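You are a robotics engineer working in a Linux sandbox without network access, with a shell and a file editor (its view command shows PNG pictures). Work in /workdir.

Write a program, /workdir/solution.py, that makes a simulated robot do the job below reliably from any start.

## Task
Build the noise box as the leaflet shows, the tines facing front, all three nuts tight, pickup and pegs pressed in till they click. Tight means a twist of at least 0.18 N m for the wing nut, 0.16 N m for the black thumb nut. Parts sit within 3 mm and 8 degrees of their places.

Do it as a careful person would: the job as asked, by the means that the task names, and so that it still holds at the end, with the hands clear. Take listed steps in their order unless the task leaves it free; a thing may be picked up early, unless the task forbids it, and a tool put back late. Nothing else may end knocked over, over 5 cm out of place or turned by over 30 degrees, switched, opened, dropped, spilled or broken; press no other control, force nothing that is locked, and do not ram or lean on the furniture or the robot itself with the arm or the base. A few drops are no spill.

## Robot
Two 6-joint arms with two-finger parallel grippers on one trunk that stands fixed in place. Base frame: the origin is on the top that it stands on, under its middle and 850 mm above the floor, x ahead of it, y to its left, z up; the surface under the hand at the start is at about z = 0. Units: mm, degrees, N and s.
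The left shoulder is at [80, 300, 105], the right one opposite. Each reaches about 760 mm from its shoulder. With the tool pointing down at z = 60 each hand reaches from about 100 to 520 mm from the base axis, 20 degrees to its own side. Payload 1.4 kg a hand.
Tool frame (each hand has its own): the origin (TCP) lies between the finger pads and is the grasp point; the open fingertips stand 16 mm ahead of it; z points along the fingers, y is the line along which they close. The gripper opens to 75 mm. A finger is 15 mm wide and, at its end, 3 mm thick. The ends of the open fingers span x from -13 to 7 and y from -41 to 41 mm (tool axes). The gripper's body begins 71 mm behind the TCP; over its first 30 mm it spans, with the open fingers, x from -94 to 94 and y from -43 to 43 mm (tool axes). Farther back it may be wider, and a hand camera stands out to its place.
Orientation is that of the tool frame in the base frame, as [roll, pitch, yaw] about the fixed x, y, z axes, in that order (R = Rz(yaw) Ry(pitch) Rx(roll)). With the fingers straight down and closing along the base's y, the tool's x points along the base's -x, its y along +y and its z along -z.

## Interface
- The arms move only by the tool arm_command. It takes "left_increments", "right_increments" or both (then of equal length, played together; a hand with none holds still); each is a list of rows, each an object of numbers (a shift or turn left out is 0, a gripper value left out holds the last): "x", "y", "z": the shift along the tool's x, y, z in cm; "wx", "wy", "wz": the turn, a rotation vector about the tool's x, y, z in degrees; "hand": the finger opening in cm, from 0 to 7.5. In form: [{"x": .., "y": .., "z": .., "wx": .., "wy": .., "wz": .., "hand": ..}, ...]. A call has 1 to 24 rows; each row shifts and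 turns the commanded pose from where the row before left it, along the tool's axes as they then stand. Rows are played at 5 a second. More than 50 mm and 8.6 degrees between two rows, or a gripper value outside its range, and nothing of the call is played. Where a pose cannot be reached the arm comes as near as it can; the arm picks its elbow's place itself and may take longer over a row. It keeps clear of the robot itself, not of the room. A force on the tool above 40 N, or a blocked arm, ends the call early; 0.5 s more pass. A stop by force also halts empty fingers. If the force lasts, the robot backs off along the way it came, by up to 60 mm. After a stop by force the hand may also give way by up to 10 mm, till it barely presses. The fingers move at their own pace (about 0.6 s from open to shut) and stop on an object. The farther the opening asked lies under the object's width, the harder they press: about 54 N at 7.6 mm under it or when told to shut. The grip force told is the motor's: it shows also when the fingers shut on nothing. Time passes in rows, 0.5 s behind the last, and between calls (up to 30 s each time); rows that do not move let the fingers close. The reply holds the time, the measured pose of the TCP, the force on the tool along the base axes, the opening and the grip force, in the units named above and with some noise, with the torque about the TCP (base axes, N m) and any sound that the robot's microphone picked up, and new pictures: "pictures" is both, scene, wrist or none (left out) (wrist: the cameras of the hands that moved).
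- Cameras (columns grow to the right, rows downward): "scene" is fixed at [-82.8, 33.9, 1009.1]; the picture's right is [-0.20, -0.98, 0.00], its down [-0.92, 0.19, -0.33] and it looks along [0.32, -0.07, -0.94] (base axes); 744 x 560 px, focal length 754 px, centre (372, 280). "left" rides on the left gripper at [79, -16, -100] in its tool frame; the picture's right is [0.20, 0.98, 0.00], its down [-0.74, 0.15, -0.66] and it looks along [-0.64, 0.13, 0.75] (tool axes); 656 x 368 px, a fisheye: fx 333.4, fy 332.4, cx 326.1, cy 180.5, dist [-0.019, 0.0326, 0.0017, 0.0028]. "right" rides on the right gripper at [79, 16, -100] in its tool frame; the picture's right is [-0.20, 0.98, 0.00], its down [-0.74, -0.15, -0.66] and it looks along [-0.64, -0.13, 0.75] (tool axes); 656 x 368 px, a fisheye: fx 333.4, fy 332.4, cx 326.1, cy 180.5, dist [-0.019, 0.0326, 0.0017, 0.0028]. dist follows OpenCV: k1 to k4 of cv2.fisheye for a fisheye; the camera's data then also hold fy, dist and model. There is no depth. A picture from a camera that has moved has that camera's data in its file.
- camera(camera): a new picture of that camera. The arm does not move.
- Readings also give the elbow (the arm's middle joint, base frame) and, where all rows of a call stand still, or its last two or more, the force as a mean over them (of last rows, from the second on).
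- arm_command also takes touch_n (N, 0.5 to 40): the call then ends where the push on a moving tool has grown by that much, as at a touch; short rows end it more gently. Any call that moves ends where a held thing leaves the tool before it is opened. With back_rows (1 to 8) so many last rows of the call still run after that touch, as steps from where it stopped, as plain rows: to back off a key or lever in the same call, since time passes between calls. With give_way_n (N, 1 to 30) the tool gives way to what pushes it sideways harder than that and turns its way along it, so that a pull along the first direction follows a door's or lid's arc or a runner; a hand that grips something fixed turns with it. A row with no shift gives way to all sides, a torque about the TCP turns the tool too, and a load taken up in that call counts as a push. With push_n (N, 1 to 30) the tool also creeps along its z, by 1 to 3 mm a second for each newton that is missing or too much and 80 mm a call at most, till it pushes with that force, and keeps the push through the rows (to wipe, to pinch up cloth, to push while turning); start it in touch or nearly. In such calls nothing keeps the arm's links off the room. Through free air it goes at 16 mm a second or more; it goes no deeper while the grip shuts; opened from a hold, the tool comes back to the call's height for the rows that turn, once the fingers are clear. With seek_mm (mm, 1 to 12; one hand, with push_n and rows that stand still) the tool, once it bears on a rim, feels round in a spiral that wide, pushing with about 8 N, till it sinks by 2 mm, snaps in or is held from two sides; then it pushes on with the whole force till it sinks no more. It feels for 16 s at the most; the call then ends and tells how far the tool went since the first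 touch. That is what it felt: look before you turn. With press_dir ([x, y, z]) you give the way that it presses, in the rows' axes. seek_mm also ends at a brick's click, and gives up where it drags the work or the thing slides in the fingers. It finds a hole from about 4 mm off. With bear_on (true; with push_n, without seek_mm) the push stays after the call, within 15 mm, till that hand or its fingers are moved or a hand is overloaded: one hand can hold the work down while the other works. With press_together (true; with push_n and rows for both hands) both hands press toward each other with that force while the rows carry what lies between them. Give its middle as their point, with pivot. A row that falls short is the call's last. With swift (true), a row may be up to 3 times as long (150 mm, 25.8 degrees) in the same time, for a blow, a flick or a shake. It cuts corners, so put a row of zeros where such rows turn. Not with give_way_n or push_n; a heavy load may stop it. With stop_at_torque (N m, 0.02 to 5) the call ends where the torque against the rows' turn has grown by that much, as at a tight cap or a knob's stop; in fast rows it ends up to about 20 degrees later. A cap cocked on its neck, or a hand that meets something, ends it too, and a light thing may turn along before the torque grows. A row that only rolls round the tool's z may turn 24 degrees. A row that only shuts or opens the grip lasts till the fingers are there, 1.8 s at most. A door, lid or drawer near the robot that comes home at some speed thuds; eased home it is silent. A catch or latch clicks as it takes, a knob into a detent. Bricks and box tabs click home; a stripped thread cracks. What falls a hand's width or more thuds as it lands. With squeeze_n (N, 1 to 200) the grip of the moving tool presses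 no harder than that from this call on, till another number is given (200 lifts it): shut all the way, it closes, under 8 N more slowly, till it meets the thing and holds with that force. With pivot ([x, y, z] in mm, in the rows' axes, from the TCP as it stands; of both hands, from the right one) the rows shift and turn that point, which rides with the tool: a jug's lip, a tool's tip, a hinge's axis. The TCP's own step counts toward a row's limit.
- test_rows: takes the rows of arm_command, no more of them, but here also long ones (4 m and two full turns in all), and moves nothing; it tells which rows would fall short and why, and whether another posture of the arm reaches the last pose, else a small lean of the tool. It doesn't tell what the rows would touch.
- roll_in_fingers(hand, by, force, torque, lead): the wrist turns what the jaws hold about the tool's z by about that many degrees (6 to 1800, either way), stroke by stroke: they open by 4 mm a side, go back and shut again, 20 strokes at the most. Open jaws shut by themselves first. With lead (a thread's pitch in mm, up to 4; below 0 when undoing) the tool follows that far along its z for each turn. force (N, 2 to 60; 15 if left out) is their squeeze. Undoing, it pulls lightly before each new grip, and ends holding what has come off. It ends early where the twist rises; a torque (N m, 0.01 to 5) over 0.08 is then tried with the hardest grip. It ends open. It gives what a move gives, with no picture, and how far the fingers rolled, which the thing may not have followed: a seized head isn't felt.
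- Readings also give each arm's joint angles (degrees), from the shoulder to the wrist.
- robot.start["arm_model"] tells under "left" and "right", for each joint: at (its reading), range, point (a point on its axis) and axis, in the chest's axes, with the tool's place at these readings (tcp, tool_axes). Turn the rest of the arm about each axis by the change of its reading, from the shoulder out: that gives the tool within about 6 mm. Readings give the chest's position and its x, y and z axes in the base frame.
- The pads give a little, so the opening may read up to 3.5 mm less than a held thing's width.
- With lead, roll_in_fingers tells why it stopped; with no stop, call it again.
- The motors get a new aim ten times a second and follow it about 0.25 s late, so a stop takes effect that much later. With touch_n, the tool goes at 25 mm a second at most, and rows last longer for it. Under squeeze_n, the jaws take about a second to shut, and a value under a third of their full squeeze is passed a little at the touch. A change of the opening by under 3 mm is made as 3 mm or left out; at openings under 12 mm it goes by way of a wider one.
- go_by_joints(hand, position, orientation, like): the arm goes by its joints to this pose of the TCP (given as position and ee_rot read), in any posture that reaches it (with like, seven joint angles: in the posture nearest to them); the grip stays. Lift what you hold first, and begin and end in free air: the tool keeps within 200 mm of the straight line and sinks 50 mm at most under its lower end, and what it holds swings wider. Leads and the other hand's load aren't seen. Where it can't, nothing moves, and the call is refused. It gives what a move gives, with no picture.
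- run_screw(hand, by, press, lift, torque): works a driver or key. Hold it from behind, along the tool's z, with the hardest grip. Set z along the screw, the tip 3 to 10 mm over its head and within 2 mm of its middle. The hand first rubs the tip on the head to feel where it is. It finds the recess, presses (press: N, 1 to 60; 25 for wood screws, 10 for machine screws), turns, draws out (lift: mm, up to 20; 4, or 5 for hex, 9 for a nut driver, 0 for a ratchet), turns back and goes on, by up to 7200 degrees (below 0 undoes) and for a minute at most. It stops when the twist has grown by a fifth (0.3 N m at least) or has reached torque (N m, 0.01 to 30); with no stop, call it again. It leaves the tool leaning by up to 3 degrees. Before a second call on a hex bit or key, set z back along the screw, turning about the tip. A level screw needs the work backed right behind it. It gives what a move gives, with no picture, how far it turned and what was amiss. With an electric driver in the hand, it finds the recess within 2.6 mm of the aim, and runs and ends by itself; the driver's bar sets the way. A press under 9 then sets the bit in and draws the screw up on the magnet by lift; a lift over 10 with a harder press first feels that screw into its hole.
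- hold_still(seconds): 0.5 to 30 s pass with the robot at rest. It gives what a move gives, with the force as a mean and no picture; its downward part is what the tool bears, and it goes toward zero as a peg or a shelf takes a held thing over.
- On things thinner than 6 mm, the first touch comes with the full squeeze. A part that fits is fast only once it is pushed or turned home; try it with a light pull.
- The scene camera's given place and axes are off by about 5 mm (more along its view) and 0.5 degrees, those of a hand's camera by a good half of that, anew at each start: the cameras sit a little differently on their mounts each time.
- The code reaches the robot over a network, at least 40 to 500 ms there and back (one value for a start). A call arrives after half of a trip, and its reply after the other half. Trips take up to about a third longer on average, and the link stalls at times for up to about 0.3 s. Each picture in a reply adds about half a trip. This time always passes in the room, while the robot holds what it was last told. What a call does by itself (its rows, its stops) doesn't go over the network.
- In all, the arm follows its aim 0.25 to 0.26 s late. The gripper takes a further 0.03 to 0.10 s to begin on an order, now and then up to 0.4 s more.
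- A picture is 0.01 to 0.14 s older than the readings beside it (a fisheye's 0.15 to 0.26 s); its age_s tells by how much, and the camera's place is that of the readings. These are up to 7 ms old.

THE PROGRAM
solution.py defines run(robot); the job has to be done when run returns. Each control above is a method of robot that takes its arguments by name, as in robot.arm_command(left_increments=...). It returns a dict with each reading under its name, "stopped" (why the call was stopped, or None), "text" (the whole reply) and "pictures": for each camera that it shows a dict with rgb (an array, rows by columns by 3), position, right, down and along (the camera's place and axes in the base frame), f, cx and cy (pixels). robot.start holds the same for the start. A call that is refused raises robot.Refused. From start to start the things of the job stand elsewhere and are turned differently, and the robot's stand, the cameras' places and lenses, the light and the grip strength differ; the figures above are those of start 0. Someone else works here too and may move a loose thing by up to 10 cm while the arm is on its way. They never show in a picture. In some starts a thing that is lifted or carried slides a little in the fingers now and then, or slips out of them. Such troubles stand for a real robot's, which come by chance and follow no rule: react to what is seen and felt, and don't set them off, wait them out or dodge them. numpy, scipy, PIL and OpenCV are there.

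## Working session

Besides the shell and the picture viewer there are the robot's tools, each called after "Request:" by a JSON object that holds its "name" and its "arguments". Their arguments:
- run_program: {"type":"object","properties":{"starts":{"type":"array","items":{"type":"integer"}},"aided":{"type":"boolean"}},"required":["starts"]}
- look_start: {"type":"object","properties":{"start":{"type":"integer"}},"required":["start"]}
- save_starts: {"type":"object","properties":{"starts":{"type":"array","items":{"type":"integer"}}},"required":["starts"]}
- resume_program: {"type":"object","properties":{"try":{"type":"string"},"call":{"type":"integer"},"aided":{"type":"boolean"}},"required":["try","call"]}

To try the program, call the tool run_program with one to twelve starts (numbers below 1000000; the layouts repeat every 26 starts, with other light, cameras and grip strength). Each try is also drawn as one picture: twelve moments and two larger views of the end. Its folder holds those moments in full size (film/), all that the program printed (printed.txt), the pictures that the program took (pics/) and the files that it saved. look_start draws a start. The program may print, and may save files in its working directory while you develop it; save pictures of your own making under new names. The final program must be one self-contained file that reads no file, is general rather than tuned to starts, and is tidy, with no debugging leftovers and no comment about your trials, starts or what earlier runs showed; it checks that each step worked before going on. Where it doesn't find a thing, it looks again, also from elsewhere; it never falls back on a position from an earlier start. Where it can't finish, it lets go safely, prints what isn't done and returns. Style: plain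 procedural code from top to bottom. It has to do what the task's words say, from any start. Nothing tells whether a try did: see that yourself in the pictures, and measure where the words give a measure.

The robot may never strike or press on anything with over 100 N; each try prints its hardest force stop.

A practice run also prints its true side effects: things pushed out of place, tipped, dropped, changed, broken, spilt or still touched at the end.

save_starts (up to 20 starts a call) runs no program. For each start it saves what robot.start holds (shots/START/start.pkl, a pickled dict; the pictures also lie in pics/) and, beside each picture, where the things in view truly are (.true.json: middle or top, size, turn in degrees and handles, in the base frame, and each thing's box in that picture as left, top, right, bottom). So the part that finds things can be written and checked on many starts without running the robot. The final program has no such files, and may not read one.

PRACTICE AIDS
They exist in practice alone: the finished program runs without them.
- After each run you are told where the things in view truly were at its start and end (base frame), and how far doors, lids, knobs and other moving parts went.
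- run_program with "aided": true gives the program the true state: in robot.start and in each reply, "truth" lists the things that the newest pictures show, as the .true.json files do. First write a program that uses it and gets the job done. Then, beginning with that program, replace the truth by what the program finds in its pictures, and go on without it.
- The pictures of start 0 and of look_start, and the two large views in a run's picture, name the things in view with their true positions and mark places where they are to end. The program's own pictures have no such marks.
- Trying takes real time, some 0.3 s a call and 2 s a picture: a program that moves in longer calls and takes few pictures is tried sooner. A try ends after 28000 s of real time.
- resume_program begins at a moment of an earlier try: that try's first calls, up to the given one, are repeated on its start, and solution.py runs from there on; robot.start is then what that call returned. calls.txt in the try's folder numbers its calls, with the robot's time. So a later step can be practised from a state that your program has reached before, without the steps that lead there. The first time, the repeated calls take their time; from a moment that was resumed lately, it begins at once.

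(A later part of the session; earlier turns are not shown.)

```bash
cd /workdir; cat src/f_motion.py src/g_planning.py
```

```text
# ---------------------------------------------------------------- moving

# The joints stick. A joint rests quietly when its aim lies REST from it; it trails its aim by DRAG while it moves;
# and a pulse of one row moves it by PULSE_GAIN times what the pulse has beyond its threshold.
REST = np.array([0, -0.08, -0.22, 0, 0, 0])
DRAG = np.array([0.55, 1.2, 1.1, 1.4, 1.15, 1.05])
THRESHOLD = np.array([0.24, 0.3, 0.7, 0.7, 0.52, 0.45])
PULSE_GAIN = np.array([0.33, 0.55, 0.48, 0.41, 0.34, 0.4])
STEP_GAIN = np.array([0.75, 0.87, 0.79, 0.56, 0.66, 0.57])
SOFTNESS = np.degrees(1 / np.array([80, 80, 80, 10, 10, 10])) + np.r_[0, ARM_MEAN[6:10], 0]
SCATTER = np.array([0.12, 0.18, 0.25, 0.14, 0.08, 0.12])


def resume(hand):
    """Sets the arm's aim to where the arm is, when it is not known after a call that ended early."""
    q, robot = np.clip(arms[hand]['q'] + REST, JOINT_LOW + 1, JOINT_HIGH - 1), session['robot']
    T = link_poses(hand, q)[-1]
    try:
        note(robot.go_by_joints(hand=hand, position=T[:3, 3].tolist(),
                                orientation=Rotation.from_matrix(T[:3, :3]).as_euler('xyz', degrees=True).tolist()))
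        arms[hand]['aim'] = q
    except robot.Refused:
        arms[hand]['aim'] = arms[hand]['q']


def play(hand, aims, opening=None, **options):
    """Sends the arm's aim through a list of joint angles, one row each. False if that was cut short."""
    rows, last = [], arms[hand]['aim']
    for aim in np.clip(aims, JOINT_LOW + 0.5, JOINT_HIGH - 0.5):
        step = untwist(inverse(link_poses(hand, last)[-1]) @ link_poses(hand, aim)[-1])
        parts = int(max(length(step[:3]) / 45, length(step[3:]) / 8)) + 1
        poses = [link_poses(hand, q)[-1] for q in np.linspace(last, aim, parts + 1)]
        for A, B in zip(poses, poses[1:]):
            step = untwist(inverse(A) @ B) / (10, 10, 10, 1, 1, 1)
            rows.append(dict(zip(('x', 'y', 'z', 'wx', 'wy', 'wz'), step.tolist())))
        last = aim
    if opening is not None:
        rows[0]['hand'] = float(np.clip(opening, 0, 75)) / 10
    for part in np.array_split(rows, np.ceil(len(rows) / 24)):
        reply = note(session['robot'].arm_command(**{hand + '_increments': list(part)}, **options))
        if reply['stopped'] or 'out of reach' in reply['text']:
            resume(hand)
            return False
    arms[hand]['aim'] = last
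    return True


def follow(hand, corners, speed=150, **options):
    """Moves through a list of joint angles at an even pace (mm/s), leading each joint by its drag."""
    if not corners or any(q is None for q in corners):
        return False
    path = np.array([arms[hand]['q'], *corners])
    tips = np.array([link_poses(hand, q)[-1][:3, 3] for q in path])
    moves = np.diff(path, axis=0)
    spans = np.maximum(length(np.diff(tips, axis=0)), 4.5 * np.abs(moves).max(1)) + 1e-6
    marks = np.r_[0, np.cumsum(spans)]
    count = int(marks[-1] / (speed * 0.2)) + 3
    progress = np.cumsum(np.minimum(np.minimum(np.arange(count) + 1, np.arange(count, 0, -1)), 3))
    stops = progress / progress[-1] * marks[-1]
    aims = np.stack([np.interp(stops, marks, column) for column in path.T], 1) + REST
    ahead = np.stack([np.interp(stops, marks, column) - np.interp(stops - 25, marks, column) for column in path.T], 1)
    led = aims + DRAG * np.clip(ahead / 0.5, -1, 1)
    return play(hand, [*led, led[-1], led[-1], aims[-1], aims[-1]], **options)


def glide(hand, T, speed=60):
    """Moves the tool straight to pose T."""
    A = true_tool(hand)
    step = gap(A, T)
    parts = int(max(length(step[:3]) / 15, length(step[3:]) / 10)) + 1
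    return follow(hand, [joints_for(hand, pose(twist(step * k / parts)[:3, :3] @ A[:3, :3], A[:3, 3] + step[:3] * k / parts))
                         for k in range(1, parts + 1)], speed)


def nudge(hand, wish):
    """Moves the joints by small amounts, with pulses, and learns from it how hard each one sticks."""
    arm = arms[hand]
    start, sign = arm['q'], np.sign(wish)
    wish = wish + np.where(sign == 0, 0, arm['slack'] + sign * BACKLASH)
    side = (sign > 0).astype(int), np.arange(6)
    threshold = THRESHOLD + arm['stick'][side]
    threshold[1] += 0.12 * abs(gravity_torques(hand, start)[1])
    pulse = sign * (threshold + (1 - STEP_GAIN) * np.minimum(np.abs(wish), 1.5)) / PULSE_GAIN
    aims, links = [start + REST], link_poses(hand, start)
    sinking = -jacobian(hand, links, links[6, :3, 3])[2] * wish
    for group in sorted(((1, 1, 0, 0, 1, 0), (0, 0, 1, 0, 0, 0), (0, 0, 0, 1, 0, 1)), key=sinking.dot):
        if (sign * group).any():
            aims += [aims[-1] + (wish + pulse) * group, aims[-1] + wish * group]
    play(hand, aims + aims[-1:])
    short = sign * (wish - (arm['q'] - start))
    arm['stick'][side] = np.clip(arm['stick'][side] + 0.5 * np.clip(short, -0.3, 0.3), -0.35, 0.6)


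def miss(hand, T, point):
    """How far a point of the tool, and the tool's turn, are from where they would be at pose T."""
    return gap(true_tool(hand) @ shift(*point), T @ shift(*point))


def size_of(error):
    return max(length(error[:2]), abs(error[2]), np.abs(error[3:]).max() / 1.5)


def settle(hand, T, tolerance, point=(0, 0, 0), tries=10):
    """Nudges the tool to pose T, till a point of it is within the tolerance (shifts and turns, base axes)."""
    for count in range(tries):
        error = miss(hand, T, point) / tolerance
        if size_of(error) < 1 + 0.06 * count:
            return True
        links = link_poses(hand, arms[hand]['q'])
        J = jacobian(hand, links, place(links[6], point)) / np.array(tolerance)[:, None]
        best, wish = np.inf, None
        for chosen in itertools.product((0, 1), repeat=6):
            K = J * chosen
            step = np.linalg.solve(K.T @ K + 0.01 * np.eye(6), K.T @ error)
            cost = np.sum((error - K @ step) ** 2) + np.sum((K * SCATTER) ** 2) * (0.6 if count else 0.2)
            if any(chosen) and cost < best:
                best, wish = cost, step
        if np.abs(wish).max() > 2.5:
            follow(hand, [arms[hand]['q'] + wish], 40)
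        else:
            nudge(hand, wish)
    return False


def shoulder_step(hand, q, depth):
    """The change of the joints that lowers the tool by that much, with the shoulder alone."""
    links = link_poses(hand, q)
    return np.array([0, -depth / jacobian(hand, links, links[6, :3, 3])[2, 1], 0, 0, 0, 0])


def dip(hand, depth):
    """Lowers the tool slowly on a sure track: all joints but the shoulder stay stuck."""
    start, step = arms[hand]['q'] + REST, shoulder_step(hand, arms[hand]['q'], depth)
    lead = np.sign(step) * 0.8
    return play(hand, [start + lead + step * share for share in (*np.linspace(0, 1, int(abs(depth) / 2) + 2), 1, 1)])


def bear_down(hand, T, point, force):
    """Pushes straight down with a point of the tool, and eases off. Each joint is led by its give, so that the tool stays at T."""
    q = joints_for(hand, T)
    if q is None:
        return False
    links = link_poses(hand, q)
    torques = -np.degrees(jacobian(hand, links, place(links[6], point))[2]) * force / 1000
    shares = (0, 0.2, 0.4, 0.55, 0.7, 0.8, 0.9, 1, 1, 1, 1, 0.8, 0.6, 0.4, 0.2, 0, 0)
    return play(hand, [q + REST + share * torques * SOFTNESS for share in shares])


def set_fingers(hand, opening):
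    if abs(opening - arms[hand]['opening']) > 1:
        play(hand, [arms[hand]['aim']] * 3, opening)
    return arms[hand]['opening']


# ---------------------------------------------------------------- planning

PARKED = np.array([0.0, -25, 80, 75, 90, 0])


def tool_pose(tips, heading, tilt):
    """The pose with the fingertips at a point, the camera facing one way and the fingers leaning that way."""
    return shift(0, 0, abs(tilt) / 10) @ pose(rz(heading) @ ry(180 - tilt), tips) @ inverse(TIPS)


def azimuth_of(hand, point):
    return np.degrees(np.arctan2(point[1] - 300 * SIDE[hand], point[0] - 60))


def hand_balls(hand, opening):
    """Balls (x, y, z, radius) in the tool's frame that cover the fingers, the gripper's body and the camera."""
    balls = []
    for z in np.linspace(16, -68, 15):
        thickness = np.interp(-z, (-16, 11, 55), (3, 7.4, 26))
        back = np.interp(-z, (-16, 6, 71), (-5, -24, -85))
        balls += [(x, side * (opening / 2 + y), z, 0) for x in np.linspace(back, 7.4, int((7.4 - back) / 7) + 2)
                  for y in (0, thickness) for side in (1, -1)]
    balls += [(x, y, -86, 16) for x in range(-80, 0, 17) for y in range(-40, 41, 20)]
    balls += [(-44, 0, z, 40) for z in (-115, -150, -185)] + [(x, -12 * SIDE[hand], -128, 24) for x in (10, 35, 60)]
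    return np.array(balls + [(84, -18 * SIDE[hand], -105, 18)], float)


def load_balls(name, T):
    points = SHAPES[name]['points']
    points = place(T, points[SHAPES[name]['rank'] < 120 / len(points)])
    return np.c_[points, np.zeros(len(points))]


def arm_balls(links):
    """Balls along the upper arm (the first six), the forearm and the wrist."""
    joints = links[1:5, :3, 3]
    points = np.vstack([np.linspace(a, b, count) for a, b, count in zip(joints, joints[1:], (6, 7, 2))])
    return np.c_[points, np.repeat([38.0, 45.0], (6, 9))]


def base_balls(hand, links):
    """Balls that cover an arm's foot and shoulder, with the margin that the robot keeps from them."""
    foot = np.array([(0, 0, 50, 45), (12, 75, 39, 34), (12, -75, 39, 34), (5, 86, -2, 32), (5, -86, -2, 32)])
    return np.vstack([foot + (60, 300 * SIDE[hand], 0, 0), np.r_[place(links[0], (23, 0, 102)), 43],
                      np.r_[place(links[1], (0, 0, 40)), 43]])


def obstacles(hand, name=None, tips=None):
    """What an arm has to keep off: solids as (planes, lowest corner, highest corner), and the balls of the other arm.

    Leaves out a part, and all that lies lower than the fingertips or right between them."""
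    solids = []
    for shape, T in [(SHAPES[other], T) for other, T in layout().items() if other != name] + [(ROOM, np.eye(4))]:
        for corners, planes in zip(shape['solids'], shape['planes']):
            corners, planes = place(T, corners), planes @ inverse(T)
            if tips is None or (corners[:, 2].max() > tips[2] and not hidden([planes], tips, tips[None] - (0, 0, 9), 1)):
                solids.append((planes, corners.min(0), corners.max(0)))
    other = 'left' if hand == 'right' else 'right'
    links = link_poses(other, arms[other]['q'] if tips is None else PARKED)
    body = hand_balls(other, 75)[::-3]
    body = np.c_[place(links[6], body[:, :3]), body[:, 3] + 8]
    return solids, np.vstack([arm_balls(links), base_balls(other, links), body]) + (0, 0, 0, 15)


def room_between(mine, theirs):
    return (cdist(mine[:, :3], theirs[:, :3]) - mine[:, 3:] - theirs[:, 3]).min()


def own_room(hand, q, balls):
    """The room between balls on the tool and the arm's own foot, shoulder and upper arm."""
    links = link_poses(hand, q)
    return room_between(np.c_[place(links[6], balls[:, :3]), balls[:, 3]], np.vstack([arm_balls(links)[:6], base_balls(hand, links)]))


def clearance(hand, q, balls, around, most=40.0):
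    """The least room between the obstacles and the arm at readings q, with these balls on its tool."""
    solids, other_arm = around
    every = np.vstack([np.c_[place(true_tool(hand, q), balls[:, :3]), balls[:, 3]], arm_balls(link_poses(hand, q))[2:]])
    centres, radii = every[:, :3], every[:, 3]
    low, high = (centres - radii[:, None]).min(0) - most, (centres + radii[:, None]).max(0) + most
    room = min(most, room_between(every, other_arm), own_room(hand, q, balls))
    for planes, first, last in solids:
        if (first < high).all() and (last > low).all():
            outside = length(np.maximum(np.maximum(first - centres, centres - last), 0)) - radii
            near = outside < room
            if near.any():
                beyond = (centres[near] @ planes[:, :3].T + planes[:, 3]).max(1) - radii[near]
                room = min(room, np.where(beyond < 0, beyond, np.maximum(beyond, outside[near])).min())
    return room


def raised(hand, T, height):
    """Joint angles for the tool that much over pose T, leaning and moved outward as far as reach and room need."""
    turn, balls, choices = rz(azimuth_of(hand, T[:3, 3])), carried_balls(hand), []
    for outward in (0, 0.3, 0.6, 0.9):
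        leaning = (joints_for(hand, pose(turn @ ry(-lean) @ turn.T @ T[:3, :3], T[:3, 3] + turn @ (outward * height, 0, height)))
                   for lean in range(0, 61, 4))
        choices += itertools.islice((q for q in leaning if q is not None), 1)
        if not choices or own_room(hand, choices[-1], balls) > 12:
            break
    return max(choices, key=lambda q: own_room(hand, q, balls), default=None)


def carried_balls(hand):
    load = arms[hand]['load']
    balls = hand_balls(hand, arms[hand]['opening'])
    return np.vstack([balls, load_balls(load['name'], load['pose'])]) if load else balls


def route(hand, goal):
    """The corners of a roomy and short way to the joint angles of the goal; None if there is none."""
    start, balls, around = arms[hand]['q'], carried_balls(hand), obstacles(hand)
    least = min(clearance(hand, start, balls, around), clearance(hand, goal, balls, around), 12) - 3
    leave, arrive = ([q] + [raised(hand, true_tool(hand, q), height) for height in (35, 80, 140)] for q in (start, goal))
    drawn_in = [np.r_[q[0], PARKED[1:5], q[5]] for q in (start, goal)]
    nodes = [q for q in leave + drawn_in + arrive[::-1] if q is not None]
    best = [(0.0, [])]
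    for k, end in enumerate(nodes[1:], 1):
        choices = [(np.inf, [])]
        for (cost, corners), begin_at in zip(best, nodes[:k]):
            span = 5 * np.abs(end - begin_at).max()
            steps = np.linspace(begin_at, end, int(span / 22) + 2)
            cost += span + 20
            for q in steps[1:]:
                if cost >= min(choices, key=lambda choice: choice[0])[0]:
                    break
                room = min(clearance(hand, q, balls, around), place(true_tool(hand, q), balls[:, :3])[:, 2].min() + 10)
                cost += np.inf if room < least else (40 - room) ** 2 * 0.006 * span / (len(steps) - 1)
            choices.append((cost, corners + [end]))
        best.append(min(choices, key=lambda choice: choice[0]))
    return best[-1][1] if np.isfinite(best[-1][0]) else None


def travel(hand, goal):
    return goal is not None and follow(hand, route(hand, goal))


def site_cost(hand, T, balls, around, rise, roll=0):
    """How awkward it is to come straight down on pose T from that much over it."""
    path = [joints_for(hand, shift(0, 0, height) @ T) for height in (-4, 0, rise / 2, rise)]
    if any(q is None for q in path):
        return np.inf
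    spare = np.minimum(JOINT_HIGH - path, path - JOINT_LOW).min() - 3
    room = min(clearance(hand, q, balls, around, 20) for q in path[1:])
    if room < 1:
        return np.inf
    far = max(length(T[:2, 3] - (60, 300 * SIDE[hand])) - 380, 0)
    return 150 / room + 60 / (spare + 0.5) ** 2 + ((path[0][5] - roll * SIDE[hand]) / 60) ** 2 + far / 40 + 20 * times_tried(hand, T)


def open_width(name):
    return min(GRIPS[name][1] + (15 if name in racked else 22), 75)


def seat_pose(name, height=0):
    return landmark('box') @ shift(*SEATS[name]) @ shift(0, 0, height)


def entry_height(name):
    """How high over its seat a part is when it meets its bolt or hole."""
    x, y, z = SEATS[name]
    return {STUDS[0][1]: STUD_TIP, POST[1]: POST_TIP}.get(y, 0) - z


def times_tried(hand, T):
    """How often the present step has come to nothing with the tool near this pose."""
    return sum(side == hand and (length(gap(T, other).reshape(2, 3)) < (30, 20)).all() for side, other in session['tried'])


def lies(T):
    return T[2, 2] < 0.7


def grip_on(name, heading, tilt):
    """The tool's pose in a part's frame. A part that lies is taken aslant from behind its top end."""
    if lies(things[name]):
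        return pose(rz(heading) @ ry(180 - tilt), (0, 0, SLIM[name] - 9)) @ shift(0, 0, 2) @ inverse(TIPS)
    return tool_pose(GRIPS[name][0], heading, tilt)


def seat_cost(hand, name, grip, around):
    return site_cost(hand, seat_pose(name) @ grip, hand_balls(hand, GRIPS[name][1] + 10), around, entry_height(name) + 12,
                     90 if 'nut' in name else 0)


def plan_grip(name):
    """The best hand for a part and the tool's pose in the part's frame, for taking it and for fitting it."""
    anyhow, best = range(0, 360, 15), (np.inf, None)
    headings = (0, 180) if name in PERIODS else anyhow
    grips = [(tilt, headings) for tilt in (0, 8, -8, 16, -16, 24, -24, 32, -32, 40, -40)]
    if lies(things[name]):
        grips = [(side * tilt, [90 - 90 * side]) for tilt in (48, 56, 64) for side in (1, -1)]
    for hand in SIDE:
        tips = place(grip_on(name, 0, 0), TIPS[:3, 3])
        at_pick, at_seat = (obstacles(hand, name, place(T, tips)) for T in (things[name], seat_pose(name)))
        wide, rise = hand_balls(hand, open_width(name)), entry_height(name) + 12 if on_axis(name, things[name]) else 25
        for tilt, headings in grips:
            lean_cost = (tilt / 8) ** 2 * (2 if name in SOCKETS and -45 < tilt < -10 else 0.7)
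            if lean_cost + 15 > best[0]:
                continue
            picks = {h: site_cost(hand, things[name] @ grip_on(name, h, tilt), wide, at_pick, rise) for h in headings}
            if min(picks.values()) == np.inf:
                continue
            seats = {h: seat_cost(hand, name, grip_on(name, h, tilt), at_seat)
                     for h in (headings if name in ('bridge', 'comb') else anyhow)}
            for a, b in itertools.product(picks, seats):
                cost = picks[a] + seats[b] + lean_cost
                if cost < best[0] and (a == b or name != 'comb'):
                    best = (cost, {'hand': hand, 'grip': grip_on(name, a, tilt)})
    return best[1]


def plan_turn(hand):
    """How the held part is best turned on its seat; None if it cannot be fitted as it is held."""
    load = arms[hand]['load']
    name, grip = load['name'], inverse(load['pose'])
    around = obstacles(hand, name, place(seat_pose(name) @ grip, TIPS[:3, 3]))
    turns = {'bridge': (0, 180), 'comb': (0,)}.get(name, range(0, 360, 15))
    cost, turn = min((seat_cost(hand, name, pose(rz(turn)) @ grip, around), turn) for turn in turns)
    return turn if cost < np.inf else None


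def viewpoints(hand, target):
    """Joint angles from which a hand's camera has a free view of a point, the handiest first."""
    balls, around, views = hand_balls(hand, 75), obstacles(hand), []
    for heading, tilt, distance in itertools.product(range(0, 360, 30), (-15, 0, 15, 30), (220, 280, 340)):
        R = rz(heading) @ ry(180 - tilt)
        T = pose(R, target - R @ place(camera_seat(hand), np.array([0, -0.25, 0.97]) * distance))
        q = joints_for(hand, T) if T[2, 3] > 90 else None
        if q is not None and abs(q[5]) < 105 and clearance(hand, q, balls, around) > 20:
            eye = (T @ camera_seat(hand))[:3, 3]
            if not hidden([solid[0] for solid in around[0]], eye, (target + 0.15 * (eye - target))[None], 0):
                views.append((abs(tilt) / 15 + abs(q[5]) / 60 + abs(distance - 270) / 50, q))
    return [q for _, q in sorted(views, key=lambda view: view[0])]
```

```bash
cd /workdir; cat src/h_finding.py src/i_seeing.py
```

```text
# ---------------------------------------------------------------- finding things

def camera_pose(picture):
    return session['scene'] if picture['camera'] == 'scene' else true_camera(picture['camera'])


def in_the_way(picture, name):
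    """The shapes that may hide a thing in a picture, with their poses in the camera's frame."""
    view, hand = inverse(camera_pose(picture)), picture['camera']
    blockers = [(SHAPES[other], view @ T) for other, T in layout().items() if other != name]
    if hand in SIDE:
        seat, load = inverse(camera_seat(hand)), arms[hand]['load']
        blockers.append((gripper_shape(arms[hand]['opening']), seat))
        if load and load['name'] != name:
            blockers.append((SHAPES[load['name']], seat @ load['pose']))
    return blockers


def developed(picture, camera):
    """Prepares a picture, with the table's tint in it; where too little of the table shows, the last one holds."""
    picture = dict(prepare(picture), camera=camera)
    points = place(inverse(camera_pose(picture)), list(itertools.product(range(80, 450, 12), range(-380, 300, 12), [0])))
    points = points[in_frame(picture, project(picture, points)) & (points[:, 2] > 0)]
    for shape, X in in_the_way(picture, None):
        points = points[~hidden(shape['planes'], inverse(X)[:3, 3], place(inverse(X), points), 3)]
    tints = picture['tints'][tuple(project(picture, points).astype(int).T[::-1])]
    tints = tints[length(tints[:, :2] - GREY[:2]) < 0.15]
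    if len(tints) > 60:
        session['table', camera] = np.median(tints, 0)
    return dict(picture, table=session.get(('table', camera), GREY))


def snap(camera):
    return developed(session['robot'].camera(camera=camera)['pictures'][camera], camera)


def merit(picture, name, found):
    """How well a fitted shape agrees with a picture, by its edges and its colours, from 0 to 2."""
    edge = found['edge']
    if found['share'] == 0:
        return 0.0
    return found['share'] + contrast(paint(picture, PAINTS[name]), edge['pixels'][None], edge, 2.5)[0]


def sight(picture, name, T, span, turn):
    """Looks for a thing within a span and a turn from pose T. Gives its pose, its merit and how much of it shows."""
    shape, mask, view = SHAPES[name], paint(picture, PAINTS[name]), inverse(camera_pose(picture))
    middle = shape['solids'][0].mean(0)
    pixel, size = length(place(view, T[:3, 3])) / picture['f'], length((shape['points'] - middle) @ T[:2, :3].T).max()
    blockers, grid = in_the_way(picture, name), np.inf
    while grid > 1.5 * pixel:
        grid = max(span / 9, 1.5 * pixel)
        step = min(np.degrees(2.5 * grid / size), 20)
        turns = np.arange(-int(turn / step), int(turn / step) + 1) * step
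        starts = [view @ pose(rz(angle) @ T[:3, :3], place(T, middle)) @ shift(*-middle) for angle in turns]
        T = inverse(view) @ scan(picture, shape, starts, view[:3, :2].T, span, blockers if len(starts) < 8 else (), mask)
        span, turn = 2 * grid, min(turn, step)
    axes = block_diag(T[:3, :3], T[:3, :3]).T * (3, 3, 2.5, 0.5, 0.5, 3 if turn else 0.1)
    found = fit(picture, shape, view @ T, axes @ axes.T, blockers, (4, 2.5, 2))
    seen = inverse(view) @ found['pose']
    eye, direction = inverse(view)[:3, 3], place(seen, middle) - inverse(view)[:3, 3]
    T = pose(rz(gap(T, seen)[5]) @ T[:3, :3], T[:3, 3])
    T[:3, 3] += eye + direction * (place(T, middle)[2] - eye[2]) / direction[2] - place(T, middle)
    return T, merit(picture, name, found), found['edge']['shown']


def blobs(picture, colour):
    """The patches of a colour in a picture: their directions in the base frame, and their solid angles."""
    mask = cv2.morphologyEx((paint(picture, (colour,)) > 0.5).astype(np.uint8), cv2.MORPH_OPEN, np.ones((2, 2)))
    _, _, stats, middles = cv2.connectedComponentsWithStats(mask)
    return zip(rays(picture, middles[1:]) @ camera_pose(picture)[:3, :3].T, stats[1:, 4] / picture['f'] ** 2)


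def on_box(point, margin=0):
    return 'box' in layout() and (np.abs(place(inverse(landmark('box')), point)[:2]) < np.add((130, 80), margin)).all()


def candidates(picture, name):
    """Poses, on the table or on the box, at which a thing would cover a patch of its colour."""
    camera, corners, poses = camera_pose(picture), SHAPES[name]['solids'][0], []
    taken = [T[:3, 3] for other, T in layout().items() if other not in (name, 'box') and name not in ('box', 'stand')]
    rests = [shift(0, 0, BOX_TOP if name == 'box' else 0)] * (name not in SOCKETS) + [pose(ry(90), (0, 0, 7.3))] * (name in fallen)
    for (direction, solid_angle), ground, rest in itertools.product(blobs(picture, PAINTS[name][0]), (0, BOX_TOP), rests):
        middle = place(rest, corners.mean(0))
        spot = camera[:3, 3] + direction * (ground + middle[2] - camera[2, 3]) / min(direction[2], -0.2)
        if direction[2] < -0.2 and 20 < spot[0] < 640 and -450 < spot[1] < 350 and (ground > 0) == (name in SEATS and on_box(spot)):
            T = shift(*(spot - middle)) @ rest
            area = cv2.contourArea(cv2.convexHull(project(picture, place(inverse(camera) @ T, corners)).astype(np.float32)))
            if 0.25 < solid_angle * picture['f'] ** 2 / (area + 1) < (3.5 if 'wing' in name else 1.6) and area > 20:
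                poses += [T] if all(length(other - T[:3, 3]) > 12 for other in taken) else []
    return poses


def best_sighting(picture, name):
    """The pose at which a picture most likely shows a thing, and its merit."""
    size, best = length(SHAPES[name]['points'][:, :2]).max(), (None, 0)
    for T in candidates(picture, name):
        if outline(picture, SHAPES[name], inverse(camera_pose(picture)) @ T, in_the_way(picture, name))['shown'] > 0.3:
            T, worth, shown = sight(picture, name, T, 3 + 0.4 * size, 180 if lies(T) else PERIODS.get(name, 0) / 2)
            if worth > best[1] and shown > (0.4 if name == 'box' else 0.65):
                best = T, worth
    return best


def find_box(picture):
    """Takes note of the box, with its sockets and bolts the right way round; tells whether it shows."""
    T, worth = best_sighting(picture, 'box')
    if worth > 0.8:
        both = [sight(picture, 'box', T @ pose(rz(turn)), 4, 1) for turn in (0, 180)]
        set_landmark('box', max(both, key=lambda found: found[1] - 0.03 * found[0][1, 0])[0], (9, 9, 0.01, 1.5))
    return worth > 0.8


def find_leaflet(picture):
    """The leaflet leans against the wall ahead."""
    found = [sight(picture, 'leaflet', pose(rz(-90), (500, y, 0)), 80, 5) for y in (-150, 0, 150)]
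    things['leaflet'] = max(found, key=lambda found: found[1])[0]


def alike(name, T):
    """Of the poses in which a thing looks as it does at T, the one that is turned least from the one known."""
    if name not in things or lies(T) or lies(things[name]):
        return T
    turn = yaw_of(T) - yaw_of(things[name])
    return T @ pose(rz(wrap(turn, PERIODS.get(name, 1e-3)) - turn))


def note_stand(picture, T):
    """Takes note of the stand and its pegs, whose heads tell which way round it is."""
    def heads_seen(S):
        heads = {name: place(inverse(camera_pose(picture)) @ S, (*STAND_HOLES[name], PEG_LENGTHS[name] - 2)) for name in racked}
        return sum(sample(paint(picture, PAINTS[name][:1]), project(picture, head[None, None]))[0, 0]
                   for name, head in heads.items() if 'peg' in name)
    lead = heads_seen(T) - heads_seen(T @ pose(rz(180)))
    if abs(lead) > 1.5 or 'stand' in things:
        things['stand'] = T @ pose(rz(180)) if lead < -1.5 else T
        things.update({name: things['stand'] @ shift(*STAND_HOLES[name], 6) for name in racked})


def on_axis(name, T):
    """Whether a part at pose T is right over its seat, or on it."""
    return name in SEATS and not lies(T) and length(T[:2, 3] - seat_pose(name)[:2, 3]) < 5


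def loose_things():
    held = [arm['load']['name'] for arm in arms.values() if arm['load']]
    return [name for name in ('stand', *SEATS) if name not in (*mounted, *racked, *held)
            and not (name in things and on_axis(name, things[name]))]


def notice(picture):
    """Takes note of the leaflet and of the loose things that a hand's picture shows."""
    T, worth, shown = sight(picture, 'leaflet', things['leaflet'], 30, 3)
    if worth > 1.3 and shown > 0.3:
        things['leaflet'] = T
    for name in sorted(loose_things(), key=lambda name: name in things):
        T, worth = best_sighting(picture, name)
        if worth > 1.4:
            far = length(T[:3, 3] - camera_pose(picture)[:3, 3]) > 380
            if far and name in things and length(T[:3, 3] - things[name][:3, 3]) < 25:
                continue
            if name == 'stand':
                note_stand(picture, alike(name, T))
            else:
                things[name] = alike(name, T)


# ---------------------------------------------------------------- measuring with the hands' cameras

def convinces(picture, name, found):
    if name == 'box':
        return found['share'] > 0.6
    return found['share'] > 0.65 or found['share'] > 0.45 and merit(picture, name, found) > (0.55 if 'spring' in name else 0.9)


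def see_fingers(picture):
    """Learns from the fingers' edges how the camera sits on the hand."""
    hand = picture['camera']
    shape, seat = finger_edges(arms[hand]['opening']), SLOT[hand][10:16]

    def predict(mean):
        return inverse(camera_seat(hand, mean))
    X, H = slopes(predict, belief['mean'], seat)
    X = scan(picture, shape, [shift(0, 0, depth) @ X for depth in (-8, -4, 0, 4, 8)], X[:3, :2].T, 6)
    found = fit(picture, shape, X, H @ belief['cov'] @ H.T + np.diag([1, 1, 1, 0.1, 0.1, 0.1]) ** 2)
    if found['share'] > 0.6:
        learn(predict, seat, found)
    return found['share'] > 0.6


def see(picture, name):
    """Finds the box, or the part that is the landmark, near where it is expected, and learns from it.

    Tells whether it is there; None if too little of it would show."""
    hand, slot = picture['camera'], 'box' if name == 'box' else 'part'
    shape, blockers, indices = SHAPES[name], in_the_way(picture, name), np.r_[SLOT[hand], SLOT[slot]]

    def predict(mean):
        return inverse(true_camera(hand, mean)) @ landmark(slot, mean)
    X, H = slopes(predict, belief['mean'], indices)
    doubt = H @ belief['cov'] @ H.T
    spread, reaches = np.sqrt(np.diag(doubt)), (6, 4, 2.5, 2)
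    if len(outline(picture, shape, X, blockers)['points']) < (150 if slot == 'box' else 20):
        return None
    if spread[:3].max() > 1.5 or slot == 'part':
        turns = np.arange(-2, 3) * spread[5] if spread[5] > 1 else [0]
        depths = (0, -15, 15) if spread[2] > 6 and slot == 'box' else [0]
        X = scan(picture, shape, [X @ pose(rz(turn), (0, 0, z)) for turn in turns for z in depths],
                 true_camera(hand)[:2, :3], min(3 * spread[:2].max() + 3, 60), blockers, paint(picture, PAINTS[name]))
        reaches = (12, 9) + reaches if spread[:3].max() > 3 and slot == 'box' else reaches
    found = fit(picture, shape, X, 4 * doubt + np.diag([0.5, 0.5, 0.5, 0.2, 0.2, 0.2]) ** 2, blockers, reaches)
    if not convinces(picture, name, found):
        return False
    error = np.diag((0.1, 0.1, 0.15, 0.05, 0.05, 0.05) if slot == 'box' else (0.15, 0.15, 0.15, 3, 3, 0.5)) ** 2
    if slot == 'part':
        depth = inverse(X)[:3, 3] * 0.15 / length(shape['points'] - shape['points'].mean(0)).mean()
        error[:3, :3] += np.outer(depth, depth)
    found['information'] = np.linalg.solve(np.eye(6) + found['information'] @ error, found['information'])
    learn(predict, indices, found)
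    return True


def box_may_slide(spread):
    k = SLOT['box']
    belief['cov'][k, k] += (spread ** 2, spread ** 2, 0, (spread / 3) ** 2)


def see_box(picture):
    """Keeps track of the box, also if it has slid."""
    seen, cov = see(picture, 'box'), belief['cov'].copy()
    for spread in (3, 12):
        if seen is False:
            box_may_slide(spread)
            seen = see(picture, 'box')
    if not seen:
        belief['cov'] = cov
    return seen


def see_load(picture, spread):
    """Finds the held part anew. It is off by this spread (tool axes, at the fingertips), or more if it has slid."""
    load, seat = arms[picture['camera']]['load'], camera_seat(picture['camera'])
    name, tips = load['name'], inverse(load['pose']) @ TIPS
    shape, blockers, X = SHAPES[name], in_the_way(picture, name), inverse(seat) @ load['pose']
    A = np.array([untwist(tips @ twist(0.01 * axis) @ inverse(tips)) / 0.01 for axis in np.eye(6)]).T
    found = fit(picture, shape, X, A @ np.diag(np.square(spread)) @ A.T, blockers)
    if found['share'] < 0.8 * load['share'] or np.abs(untwist(inverse(X @ tips) @ found['pose'] @ tips) / spread).max() > 5:
        starts = [X @ tips @ pose(ry(turn)) @ inverse(tips) for turn in range(-24, 25, 3)]
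        start = scan(picture, shape, starts, seat[[0, 2], :3], 8, blockers, paint(picture, PAINTS[name]))
        slid = fit(picture, shape, start, A @ np.diag([1.5, 0.3, 1.5, 1, 4, 1]) ** 2 @ A.T, blockers)
        found = slid if slid['share'] > found['share'] + 0.02 else found
    if found['share'] < 0.5 and not convinces(picture, name, found):
        return False
    load.update(pose=seat @ found['pose'], share=found['share'])
    return True


def see_mounted(picture, name, height, turn):
    """Finds a part on its bolt or in its hole anew; it may be off by that height and turn."""
    box, shape, blockers = inverse(camera_pose(picture)) @ landmark('box'), SHAPES[name], in_the_way(picture, name)
    turns = np.arange(-int(turn / 4), int(turn / 4) + 1) * 4
    starts = [box @ mounted[name] @ pose(rz(angle), (0, 0, z)) for angle in turns for z in range(-height, height + 1)]
    start = scan(picture, shape, starts, box[:3, :2].T, 0, blockers, paint(picture, PAINTS[name]))
    doubt = np.diag([0.2, 0.2, 1, 0.4, 0.4, min(turn, 3) + 0.01]) ** 2
    found = max((fit(picture, shape, X, doubt, blockers, (4, 2.5, 2)) for X in (box @ mounted[name], start)),
                key=lambda found: merit(picture, name, found))
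    if not convinces(picture, name, found):
        return False
    mounted[name] = upright_on_seat(name, inverse(box) @ found['pose'])
    return True


def upright_on_seat(name, X):
    return pose(rz(yaw_of(X)), (*SEATS[name][:2], X[2, 3]))
```

```bash
cd /workdir; cat src/j_steps.py src/k_run.py
```

```text
# ---------------------------------------------------------------- looking around

LOOKOUTS = ((400, -290, 0), (200, -290, 0), (400, -90, 0), (100, -130, 0), (420, 100, 0), (250, 230, 0), (100, 120, 0))


def need(done, complaint):
    if not done:
        raise RuntimeError(complaint)


def park(hand):
    if np.abs(arms[hand]['q'] - PARKED).max() > 5:
        need(travel(hand, PARKED), f'the {hand} arm found no way to its rest')


def make_room(hand):
    park('left' if hand == 'right' else 'right')
    resume(hand)


def look_toward(target, choice=0):
    """A picture of a point from a free hand; a later choice is from another side. None if there is no such view."""
    for hand in sorted(SIDE, key=lambda hand: -SIDE[hand] * target[1]):
        if not arms[hand]['load']:
            make_room(hand)
            views = viewpoints(hand, np.array(target, float))
            if views and travel(hand, views[choice * len(views) // 3]):
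                set_fingers(hand, 75)
                return snap(hand)
    return None


def calibrate(hand):
    """Shows the fingers and the box to a hand's camera from several places."""
    side, seen = SIDE[hand], 0
    for x, y, z, turn in ((-40, 30, 170, 0), (-90, 0, 150, 45), (-10, 50, 130, -45), (-70, 40, 115, 0)):
        tips = place(landmark('box'), (x * side, y, z))
        if travel(hand, raised(hand, tool_pose(tips, azimuth_of(hand, tips) + turn * side, 0), 0)):
            for opening in () if seen else (50, 75):
                set_fingers(hand, opening)
                see_fingers(snap(hand))
            picture = snap(hand)
            seen += bool(see(picture, 'box'))
            if seen > 1:
                notice(picture)
    need(seen > 1, f'the {hand} camera does not find the box')
    park(hand)


def search_box():
    for choice in range(3):
        if choice == 0 and find_box(snap('scene')):
            return
        picture = look_toward((250, 0, BOX_TOP), choice)
        if picture and find_box(picture):
            return
    need(False, 'the box is not found')


def search(name):
    """Looks for a thing: where it was last, where the scene camera suspects it, and all over the table."""
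    last = things.pop(name, session.get(('lost', name)))
    if last is not None and name in SLIM:
        fallen.add(name)
    for choice in range(2):
        hint = best_sighting(snap('scene'), name)[0]
        for target in [T[:3, 3] for T in (last, hint) if T is not None] + list(LOOKOUTS):
            picture = look_toward(target, choice)
            if picture:
                see_box(picture)
                notice(picture)
            if name in things:
                return
        for hand in SIDE:
            park(hand)
    need(False, f'the {name} is not found')


def survey():
    """Finds everything, and learns where the hands truly are."""
    picture = developed(session['robot'].start['pictures']['scene'], 'scene')
    find_leaflet(picture)
    box_seen = find_box(picture)
    for hand in SIDE:
        resume(hand)
        back_off(hand)
        park(hand)
    if not box_seen:
        search_box()
    box_as_given = landmark('box')
    for hand in SIDE:
        calibrate(hand)
    if box_seen:
        session['scene'] = landmark('box') @ inverse(box_as_given) @ session['scene']
    for name in loose_things():
        if name not in things:
            search(name)


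# ---------------------------------------------------------------- taking a part

def back_off(hand):
    follow(hand, [raised(hand, true_tool(hand), 15), raised(hand, true_tool(hand), 45)], 80)


def look_at_part(picture, name):
    seen = see(picture, name)
    things[name] = landmark('part')
    return seen


def hover_over(name):
    """Brings the best hand over a part, following it if it has been moved; gives the plan for its grip."""
    for _ in range(5):
        if name not in things:
            search(name)
        plan, expected = plan_grip(name), things[name]
        need(plan, f'there is no room to take the {name}')
        hand = plan['hand']
        make_room(hand)
        session['trying'] = hand, expected @ plan['grip']
        set_fingers(hand, open_width(name))
        need(travel(hand, raised(hand, expected @ plan['grip'], 55)), f'there is no way to the {name}')
        picture = snap(hand)
        see_box(picture)
        notice(picture)
        moved = gap(expected, things[name])
        if length(moved[:3]) < 12 and length(moved[3:]) < 12:
            set_landmark('part', things[name], (3, 3, 2, 3 if name in PERIODS or lies(expected) else 0.01))
            if look_at_part(picture, name):
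                return plan
            search('stand' if name in racked else name)
    need(False, f'the {name} is not seen clearly')


def take(name):
    """Shuts the fingers on a part; gives the hand."""
    plan = hover_over(name)
    hand, grip = plan['hand'], plan['grip']

    def look():
        picture = snap(hand)
        see_box(picture)
        need(look_at_part(picture, name), f'the {name} is no longer in its place')
    need(follow(hand, [joints_for(hand, shift(0, 0, 22) @ things[name] @ grip)], 80), f'the way to the {name} is blocked')
    look()
    need(glide(hand, shift(0, 0, 2) @ things[name] @ grip), f'the way to the {name} is blocked')
    for _ in range(3):
        look()
        if size_of(miss(hand, things[name] @ grip, TIPS[:3, 3]) / GRASP) < 1.3:
            break
        settle(hand, things[name] @ grip, GRASP, TIPS[:3, 3], 6)
    need(size_of(miss(hand, things[name] @ grip, TIPS[:3, 3]) / GRASP) < 3, f'the fingers do not get round the {name}')
    need(abs(set_fingers(hand, 0) + 1.2 - GRIPS[name][1]) < 3, f'the fingers missed the {name}')
    see_box(snap(hand))
    origin = things.pop(name)
    racked.discard(name)
    offset = untwist(inverse(true_tool(hand) @ TIPS) @ origin @ grip @ TIPS) * (1, 0, 1, 0, 1, 0)
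    arms[hand]['load'] = {'name': name, 'pose': TIPS @ twist(offset) @ inverse(grip @ TIPS), 'turn': 0, 'share': 0.8,
                          'origin': origin, 'clicks': session['clicks']}
    return hand


def holds(hand):
    return arms[hand]['opening'] > 2


def look_at_load(hand, spread=(0.2, 0.1, 0.1, 0.2, 0.4, 0.2)):
    name = arms[hand]['load']['name']
    need(holds(hand), f'the {name} has slipped out')
    picture = snap(hand)
    box_seen = see_box(picture)
    need(see_load(picture, spread), f'the {name} is not seen in the fingers')
    return box_seen


def lift(hand):
    """Raises the held part clear of the ground, or of its bolt."""
    name, height = arms[hand]['load']['name'], 24
    if on_axis(name, true_tool(hand) @ arms[hand]['load']['pose']):
        height = max(entry_height(name) + 11 - off_seat(hand)[1], 3)
    need(glide(hand, shift(0, 0, height) @ true_tool(hand)), f'the {name} cannot be lifted')


# ---------------------------------------------------------------- fitting a part

GRASP = np.array([0.8, 0.8, 0.8, 1.3, 1.3, 1.6])
FINE = np.array([0.4, 0.4, 1.0, 1.2, 1.2, 1.2])


def tool_over_seat(hand, height):
    load = arms[hand]['load']
    return seat_pose(load['name'], height) @ pose(rz(load['turn'])) @ inverse(load['pose'])


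def load_in_box(hand):
    return inverse(landmark('box')) @ true_tool(hand) @ arms[hand]['load']['pose']


def off_seat(hand):
    """How far the held part is beside its seat, and how far over it."""
    name = arms[hand]['load']['name']
    hole = (0, 0, CROWNS.get(name, 0))
    offset = place(load_in_box(hand), hole) - hole - SEATS[name]
    return length(offset[:2]), offset[2]


def look_at_seat(hand):
    need(look_at_load(hand), 'the box is not seen')


def line_up(hand, entry, height, slack, aside):
    """Holds the part that high over its entry, where a dip will bring it onto it."""
    load = arms[hand]['load']
    tolerance = slack * FINE * (1, 1, 1, 1, 1, 0.6 if load['name'] in ('bridge', 'comb') else 4)
    for count in range(5):
        q = joints_for(hand, tool_over_seat(hand, entry - 1.5) @ shift(*aside, 0))
        need(q is not None, f'the place of the {load["name"]} is out of reach')
        T, hole = true_tool(hand, q - shoulder_step(hand, q, height + 1.5)), place(load['pose'], (0, 0, CROWNS.get(load['name'], 0)))
        if size_of(miss(hand, T, hole) / tolerance) < 1.2 + 0.1 * count:
            return
        settle(hand, T, tolerance, hole, 8)
        look_at_seat(hand)


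def is_threaded(hand):
    """Whether the held part is on its bolt or in its hole."""
    name, (beside, over) = arms[hand]['load']['name'], off_seat(hand)
    return beside < 1.8 and over < entry_height(name) - CROWNS.get(name, 0) - (1.8 if 'nut' in name else 3.5)


def press(hand, force):
    bear_down(hand, tool_over_seat(hand, 0), arms[hand]['load']['pose'][:3, 3], force)
    box_may_slide(0.5)


def thread_on(hand):
    """Brings the held part onto its bolt or into its hole."""
    load, turn = arms[hand]['load'], plan_turn(hand)
    name, crown = load['name'], CROWNS.get(load['name'], 0)
    need(turn is not None, f'the {name} cannot be fitted as it is held')
    load['turn'], entry = turn, entry_height(name) - crown
    session['trying'] = hand, tool_over_seat(hand, 0)
    need(travel(hand, raised(hand, tool_over_seat(hand, entry + crown + 12), 0)), f'the {name} did not get to its place')
    look_at_seat(hand)
    if crown:
        glide(hand, tool_over_seat(hand, entry + 10), 30)
        look_at_seat(hand)
    for aside in ((0, 0), (0, 0), (0.9, 0), (-0.9, 0), (0, 0.9), (0, -0.9)):
        line_up(hand, entry, 7, 3, aside)
        line_up(hand, entry, 4, 1, aside)
        dip(hand, off_seat(hand)[1] - entry + 10)
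        box_may_slide(0.3)
        look_at_seat(hand)
        if name in SOCKETS and not is_threaded(hand) and off_seat(hand)[0] < 1.5:
            press(hand, 5)
            look_at_seat(hand)
        if is_threaded(hand):
            return
        dip(hand, off_seat(hand)[1] - entry - 7)
        look_at_seat(hand)
    need(False, f'the {name} does not go on')


def let_go(hand, opening):
    name = arms[hand]['load']['name']
    mounted[name], arms[hand]['load'] = upright_on_seat(name, load_in_box(hand)), None
    set_fingers(hand, opening)


def look_at_mounted(hand, name, height, turn):
    picture = snap(hand)
    box_may_slide(0.5)
    see_box(picture)
    return see_mounted(picture, name, height, turn if name in PERIODS else 0)


def is_down(name):
    return mounted[name][2, 3] < SEATS[name][2] + 3.5


def press_home(hand):
    """Pushes the held part straight down, harder and harder, till it clicks."""
    load = arms[hand]['load']
    for force in (12, 20, 26, 32, 37):
        if session['clicks'] == load['clicks']:
            press(hand, force)
            look_at_seat(hand)
    need(session['clicks'] > load['clicks'], f'the {load["name"]} does not click')
    clicked.add(load['name'])


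def set_down(hand):
    """Lowers the held part along its bolt or into its hole, and leaves it on its seat."""
    name = arms[hand]['load']['name']
    if name in PRESSED:
        press_home(hand)
    for depth in () if name in PRESSED else (3, 7, 12):
        glide(hand, tool_over_seat(hand, -depth), 30)
        box_may_slide(1)
        look_at_seat(hand)
        if off_seat(hand)[1] < 2:
            break
    let_go(hand, min(GRIPS[name][1] + 12, 75))
    back_off(hand)
    need(look_at_mounted(hand, name, 5, 3), f'the {name} is not seen on its seat')
    need(is_down(name), f'the {name} is not down on its seat')


# ---------------------------------------------------------------- screwing a nut down

def swing(hand, T, name, angles, rise=0):
    """Joint angles for the tool at pose T, turned about a nut's bolt by each angle, as far as the arm gets."""
    axis, path = seat_pose(name), []
    for angle in angles:
        q = joints_for(hand, axis @ pose(rz(angle), (0, 0, rise)) @ inverse(axis) @ T)
        if q is None or abs(q[5]) > 110 or (path and abs(q[5] - path[-1][5]) > 30):
            break
        path.append(q)
    return path


def twist_of(hand):
    return session['reply'][hand + '_wrist_torque'][2]


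def turn_nut(hand, name):
    """Turns the gripped nut as far as the wrist goes, or till it is tight. Gives the angle and whether it is tight."""
    start, tight = true_tool(hand), False
    if not (follow(hand, swing(hand, start, name, range(-6, -200, -6), -6), 200, stop_at_torque=0.12) and twist_of(hand) < 0.2):
        for q in swing(hand, true_tool(hand), name, range(-6, -200, -6), -8):
            play(hand, [q + REST] * 3)
            tight = twist_of(hand) > (0.42 if 'wing' in name else 0.34)
            if tight or not holds(hand):
                break
    return (yaw_of(start) - yaw_of(true_tool(hand)) + 30) % 360 - 30, tight


def nut_grip(name, heading):
    return landmark('box') @ mounted[name] @ tool_pose(GRIPS[name][0], heading, 0)


def nut_opening(name):
    return 48 if 'wing' in name else 40


def grip_nut_anew(hand, name):
    """Takes the nut with the hand and from the side that leave the longest stroke; gives that hand."""
    _, side, heading = max((len(swing(side, nut_grip(name, heading), name, range(0, -200, -10))) + 3 * (side == hand), side, heading)
                           for side in SIDE for heading in ((0, 180) if 'wing' in name else range(0, 360, 20)))
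    back = swing(side, nut_grip(name, heading), name, range(0, -200, -10), 3)
    need(back, f'the {name} is out of reach')
    apart = [np.abs(q - arms[side]['q']).max() for q in back]
    if min(apart) < 25:
        follow(side, back[np.argmin(apart)::-1], 200)
    else:
        back_off(hand)
        make_room(side)
        set_fingers(side, nut_opening(name))
        need(travel(side, raised(side, nut_grip(name, heading), 30)), f'there is no way to the {name}')
        look_at_mounted(side, name, 2, 12)
        glide(side, shift(0, 0, 3) @ nut_grip(name, heading))
    need(look_at_mounted(side, name, 2, 12) or look_at_mounted(side, name, 6, 90), f'the {name} is not seen on its bolt')
    settle(side, nut_grip(name, heading), (1, 1, 1, 1.5, 1.5, 4), TIPS[:3, 3], 6)
    need(abs(set_fingers(side, 0) + 1.2 - GRIPS[name][1]) < 3, f'the fingers missed the {name}')
    return side


def start_nut(hand):
    """Gives the held nut its first turn on the bolt, and leaves it there."""
    name = arms[hand]['load']['name']
    turn_nut(hand, name)
    let_go(hand, nut_opening(name))


def screw_down(hand, name):
    """Screws a nut down on its bolt, stroke by stroke, till it is tight."""
    for _ in range(2 * int(entry_height(name)) + 12):
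        hand = grip_nut_anew(hand, name)
        angle, tight = turn_nut(hand, name)
        set_fingers(hand, nut_opening(name))
        mounted[name] = mounted[name] @ pose(rz(-angle), (0, 0, -angle / 360))
        if tight:
            back_off(hand)
            need(look_at_mounted(hand, name, 2, 40), f'the {name} is not seen on its seat')
            need(is_down(name), f'the {name} binds before it is down')
            return
    need(False, f'the {name} does not get tight')


# ---------------------------------------------------------------- the job

ATTEMPTS = 8


def check_seat(name):
    """Looks whether a part that is in no hand is on its seat, and if so, how far down."""
    mounted.setdefault(name, shift(*SEATS[name]))
    for choice in range(2):
        picture = look_toward(seat_pose(name)[:3, 3], choice)
        if picture and see_box(picture) and see_mounted(picture, name, 8, 90 if 'wing' in name else 0):
            if not ('nut' in name or name in clicked or (name not in PRESSED and is_down(name))):
                things[name] = landmark('box') @ mounted.pop(name)
            return
    if name not in clicked:
        session['lost', name] = landmark('box') @ mounted.pop(name)


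def mount(name):
    """Puts a part in its place, from whatever state an earlier attempt has left."""
    hand = next((hand for hand in SIDE if arms[hand]['load']), None)
    if hand is None and name not in things:
        check_seat(name)
    if name not in mounted:
        if hand is None or not is_threaded(hand):
            hand = hand or take(name)
            lift(hand)
            look_at_load(hand, (0.7, 0.3, 0.3, 0.5, 1, 0.5))
            thread_on(hand)
        (start_nut if 'nut' in name else set_down)(hand)
    if 'nut' in name:
        screw_down(hand or 'right', name)


def put_back(hand):
    """Sets the held part down where it was taken."""
    load = arms[hand]['load']
    name, T = load['name'], load['origin'] @ inverse(load['pose'])
    lift(hand)
    need(travel(hand, raised(hand, T, 24)), f'the {name} cannot be put back')
    settle(hand, shift(0, 0, 15) @ T, FINE, load['pose'][:3, 3])
    glide(hand, shift(0, 0, -1) @ T, 30)
    things[name], arms[hand]['load'] = load['origin'], None


def recover(name, keep):
    """Brings the hands into the open after a failed step; a part that is still held may be kept."""
    if 'trying' in session:
        session['tried'].append(session.pop('trying'))
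    for hand, arm in arms.items():
        resume(hand)
        if arm['load'] and not holds(hand):
            session['lost', name], arm['load'] = true_tool(hand) @ arm['load']['pose'], None
        if arm['load'] and not keep:
            if is_threaded(hand):
                let_go(hand, arm['opening'] + 12)
            else:
                put_back(hand)
        if not arm['load'] and np.abs(arm['q'] - PARKED).max() > 5:
            set_fingers(hand, max(arm['opening'], GRIPS[name][1] + 12 if name in GRIPS else 75))
            back_off(hand)
            travel(hand, PARKED)


def attempt(name):
    """Does a step, with several attempts; tells whether it is done."""
    session['tried'] = []
    for count in range(ATTEMPTS):
        try:
            if count:
                recover(name, keep=count % 2)
            survey() if name == 'survey' else mount(name)
            return True
        except (RuntimeError, session['robot'].Refused) as trouble:
            print(f'{name}: {trouble}')
    recover(name, keep=False)
    return False


def run(robot):
    begin(robot)
    steps = ['survey', *SEATS]
    while steps and attempt(steps[0]):
        steps.pop(0)
    for hand in SIDE:
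        travel(hand, PARKED)
    print('Not done: ' + ', '.join(steps) if steps else 'The noise box is built.')
```

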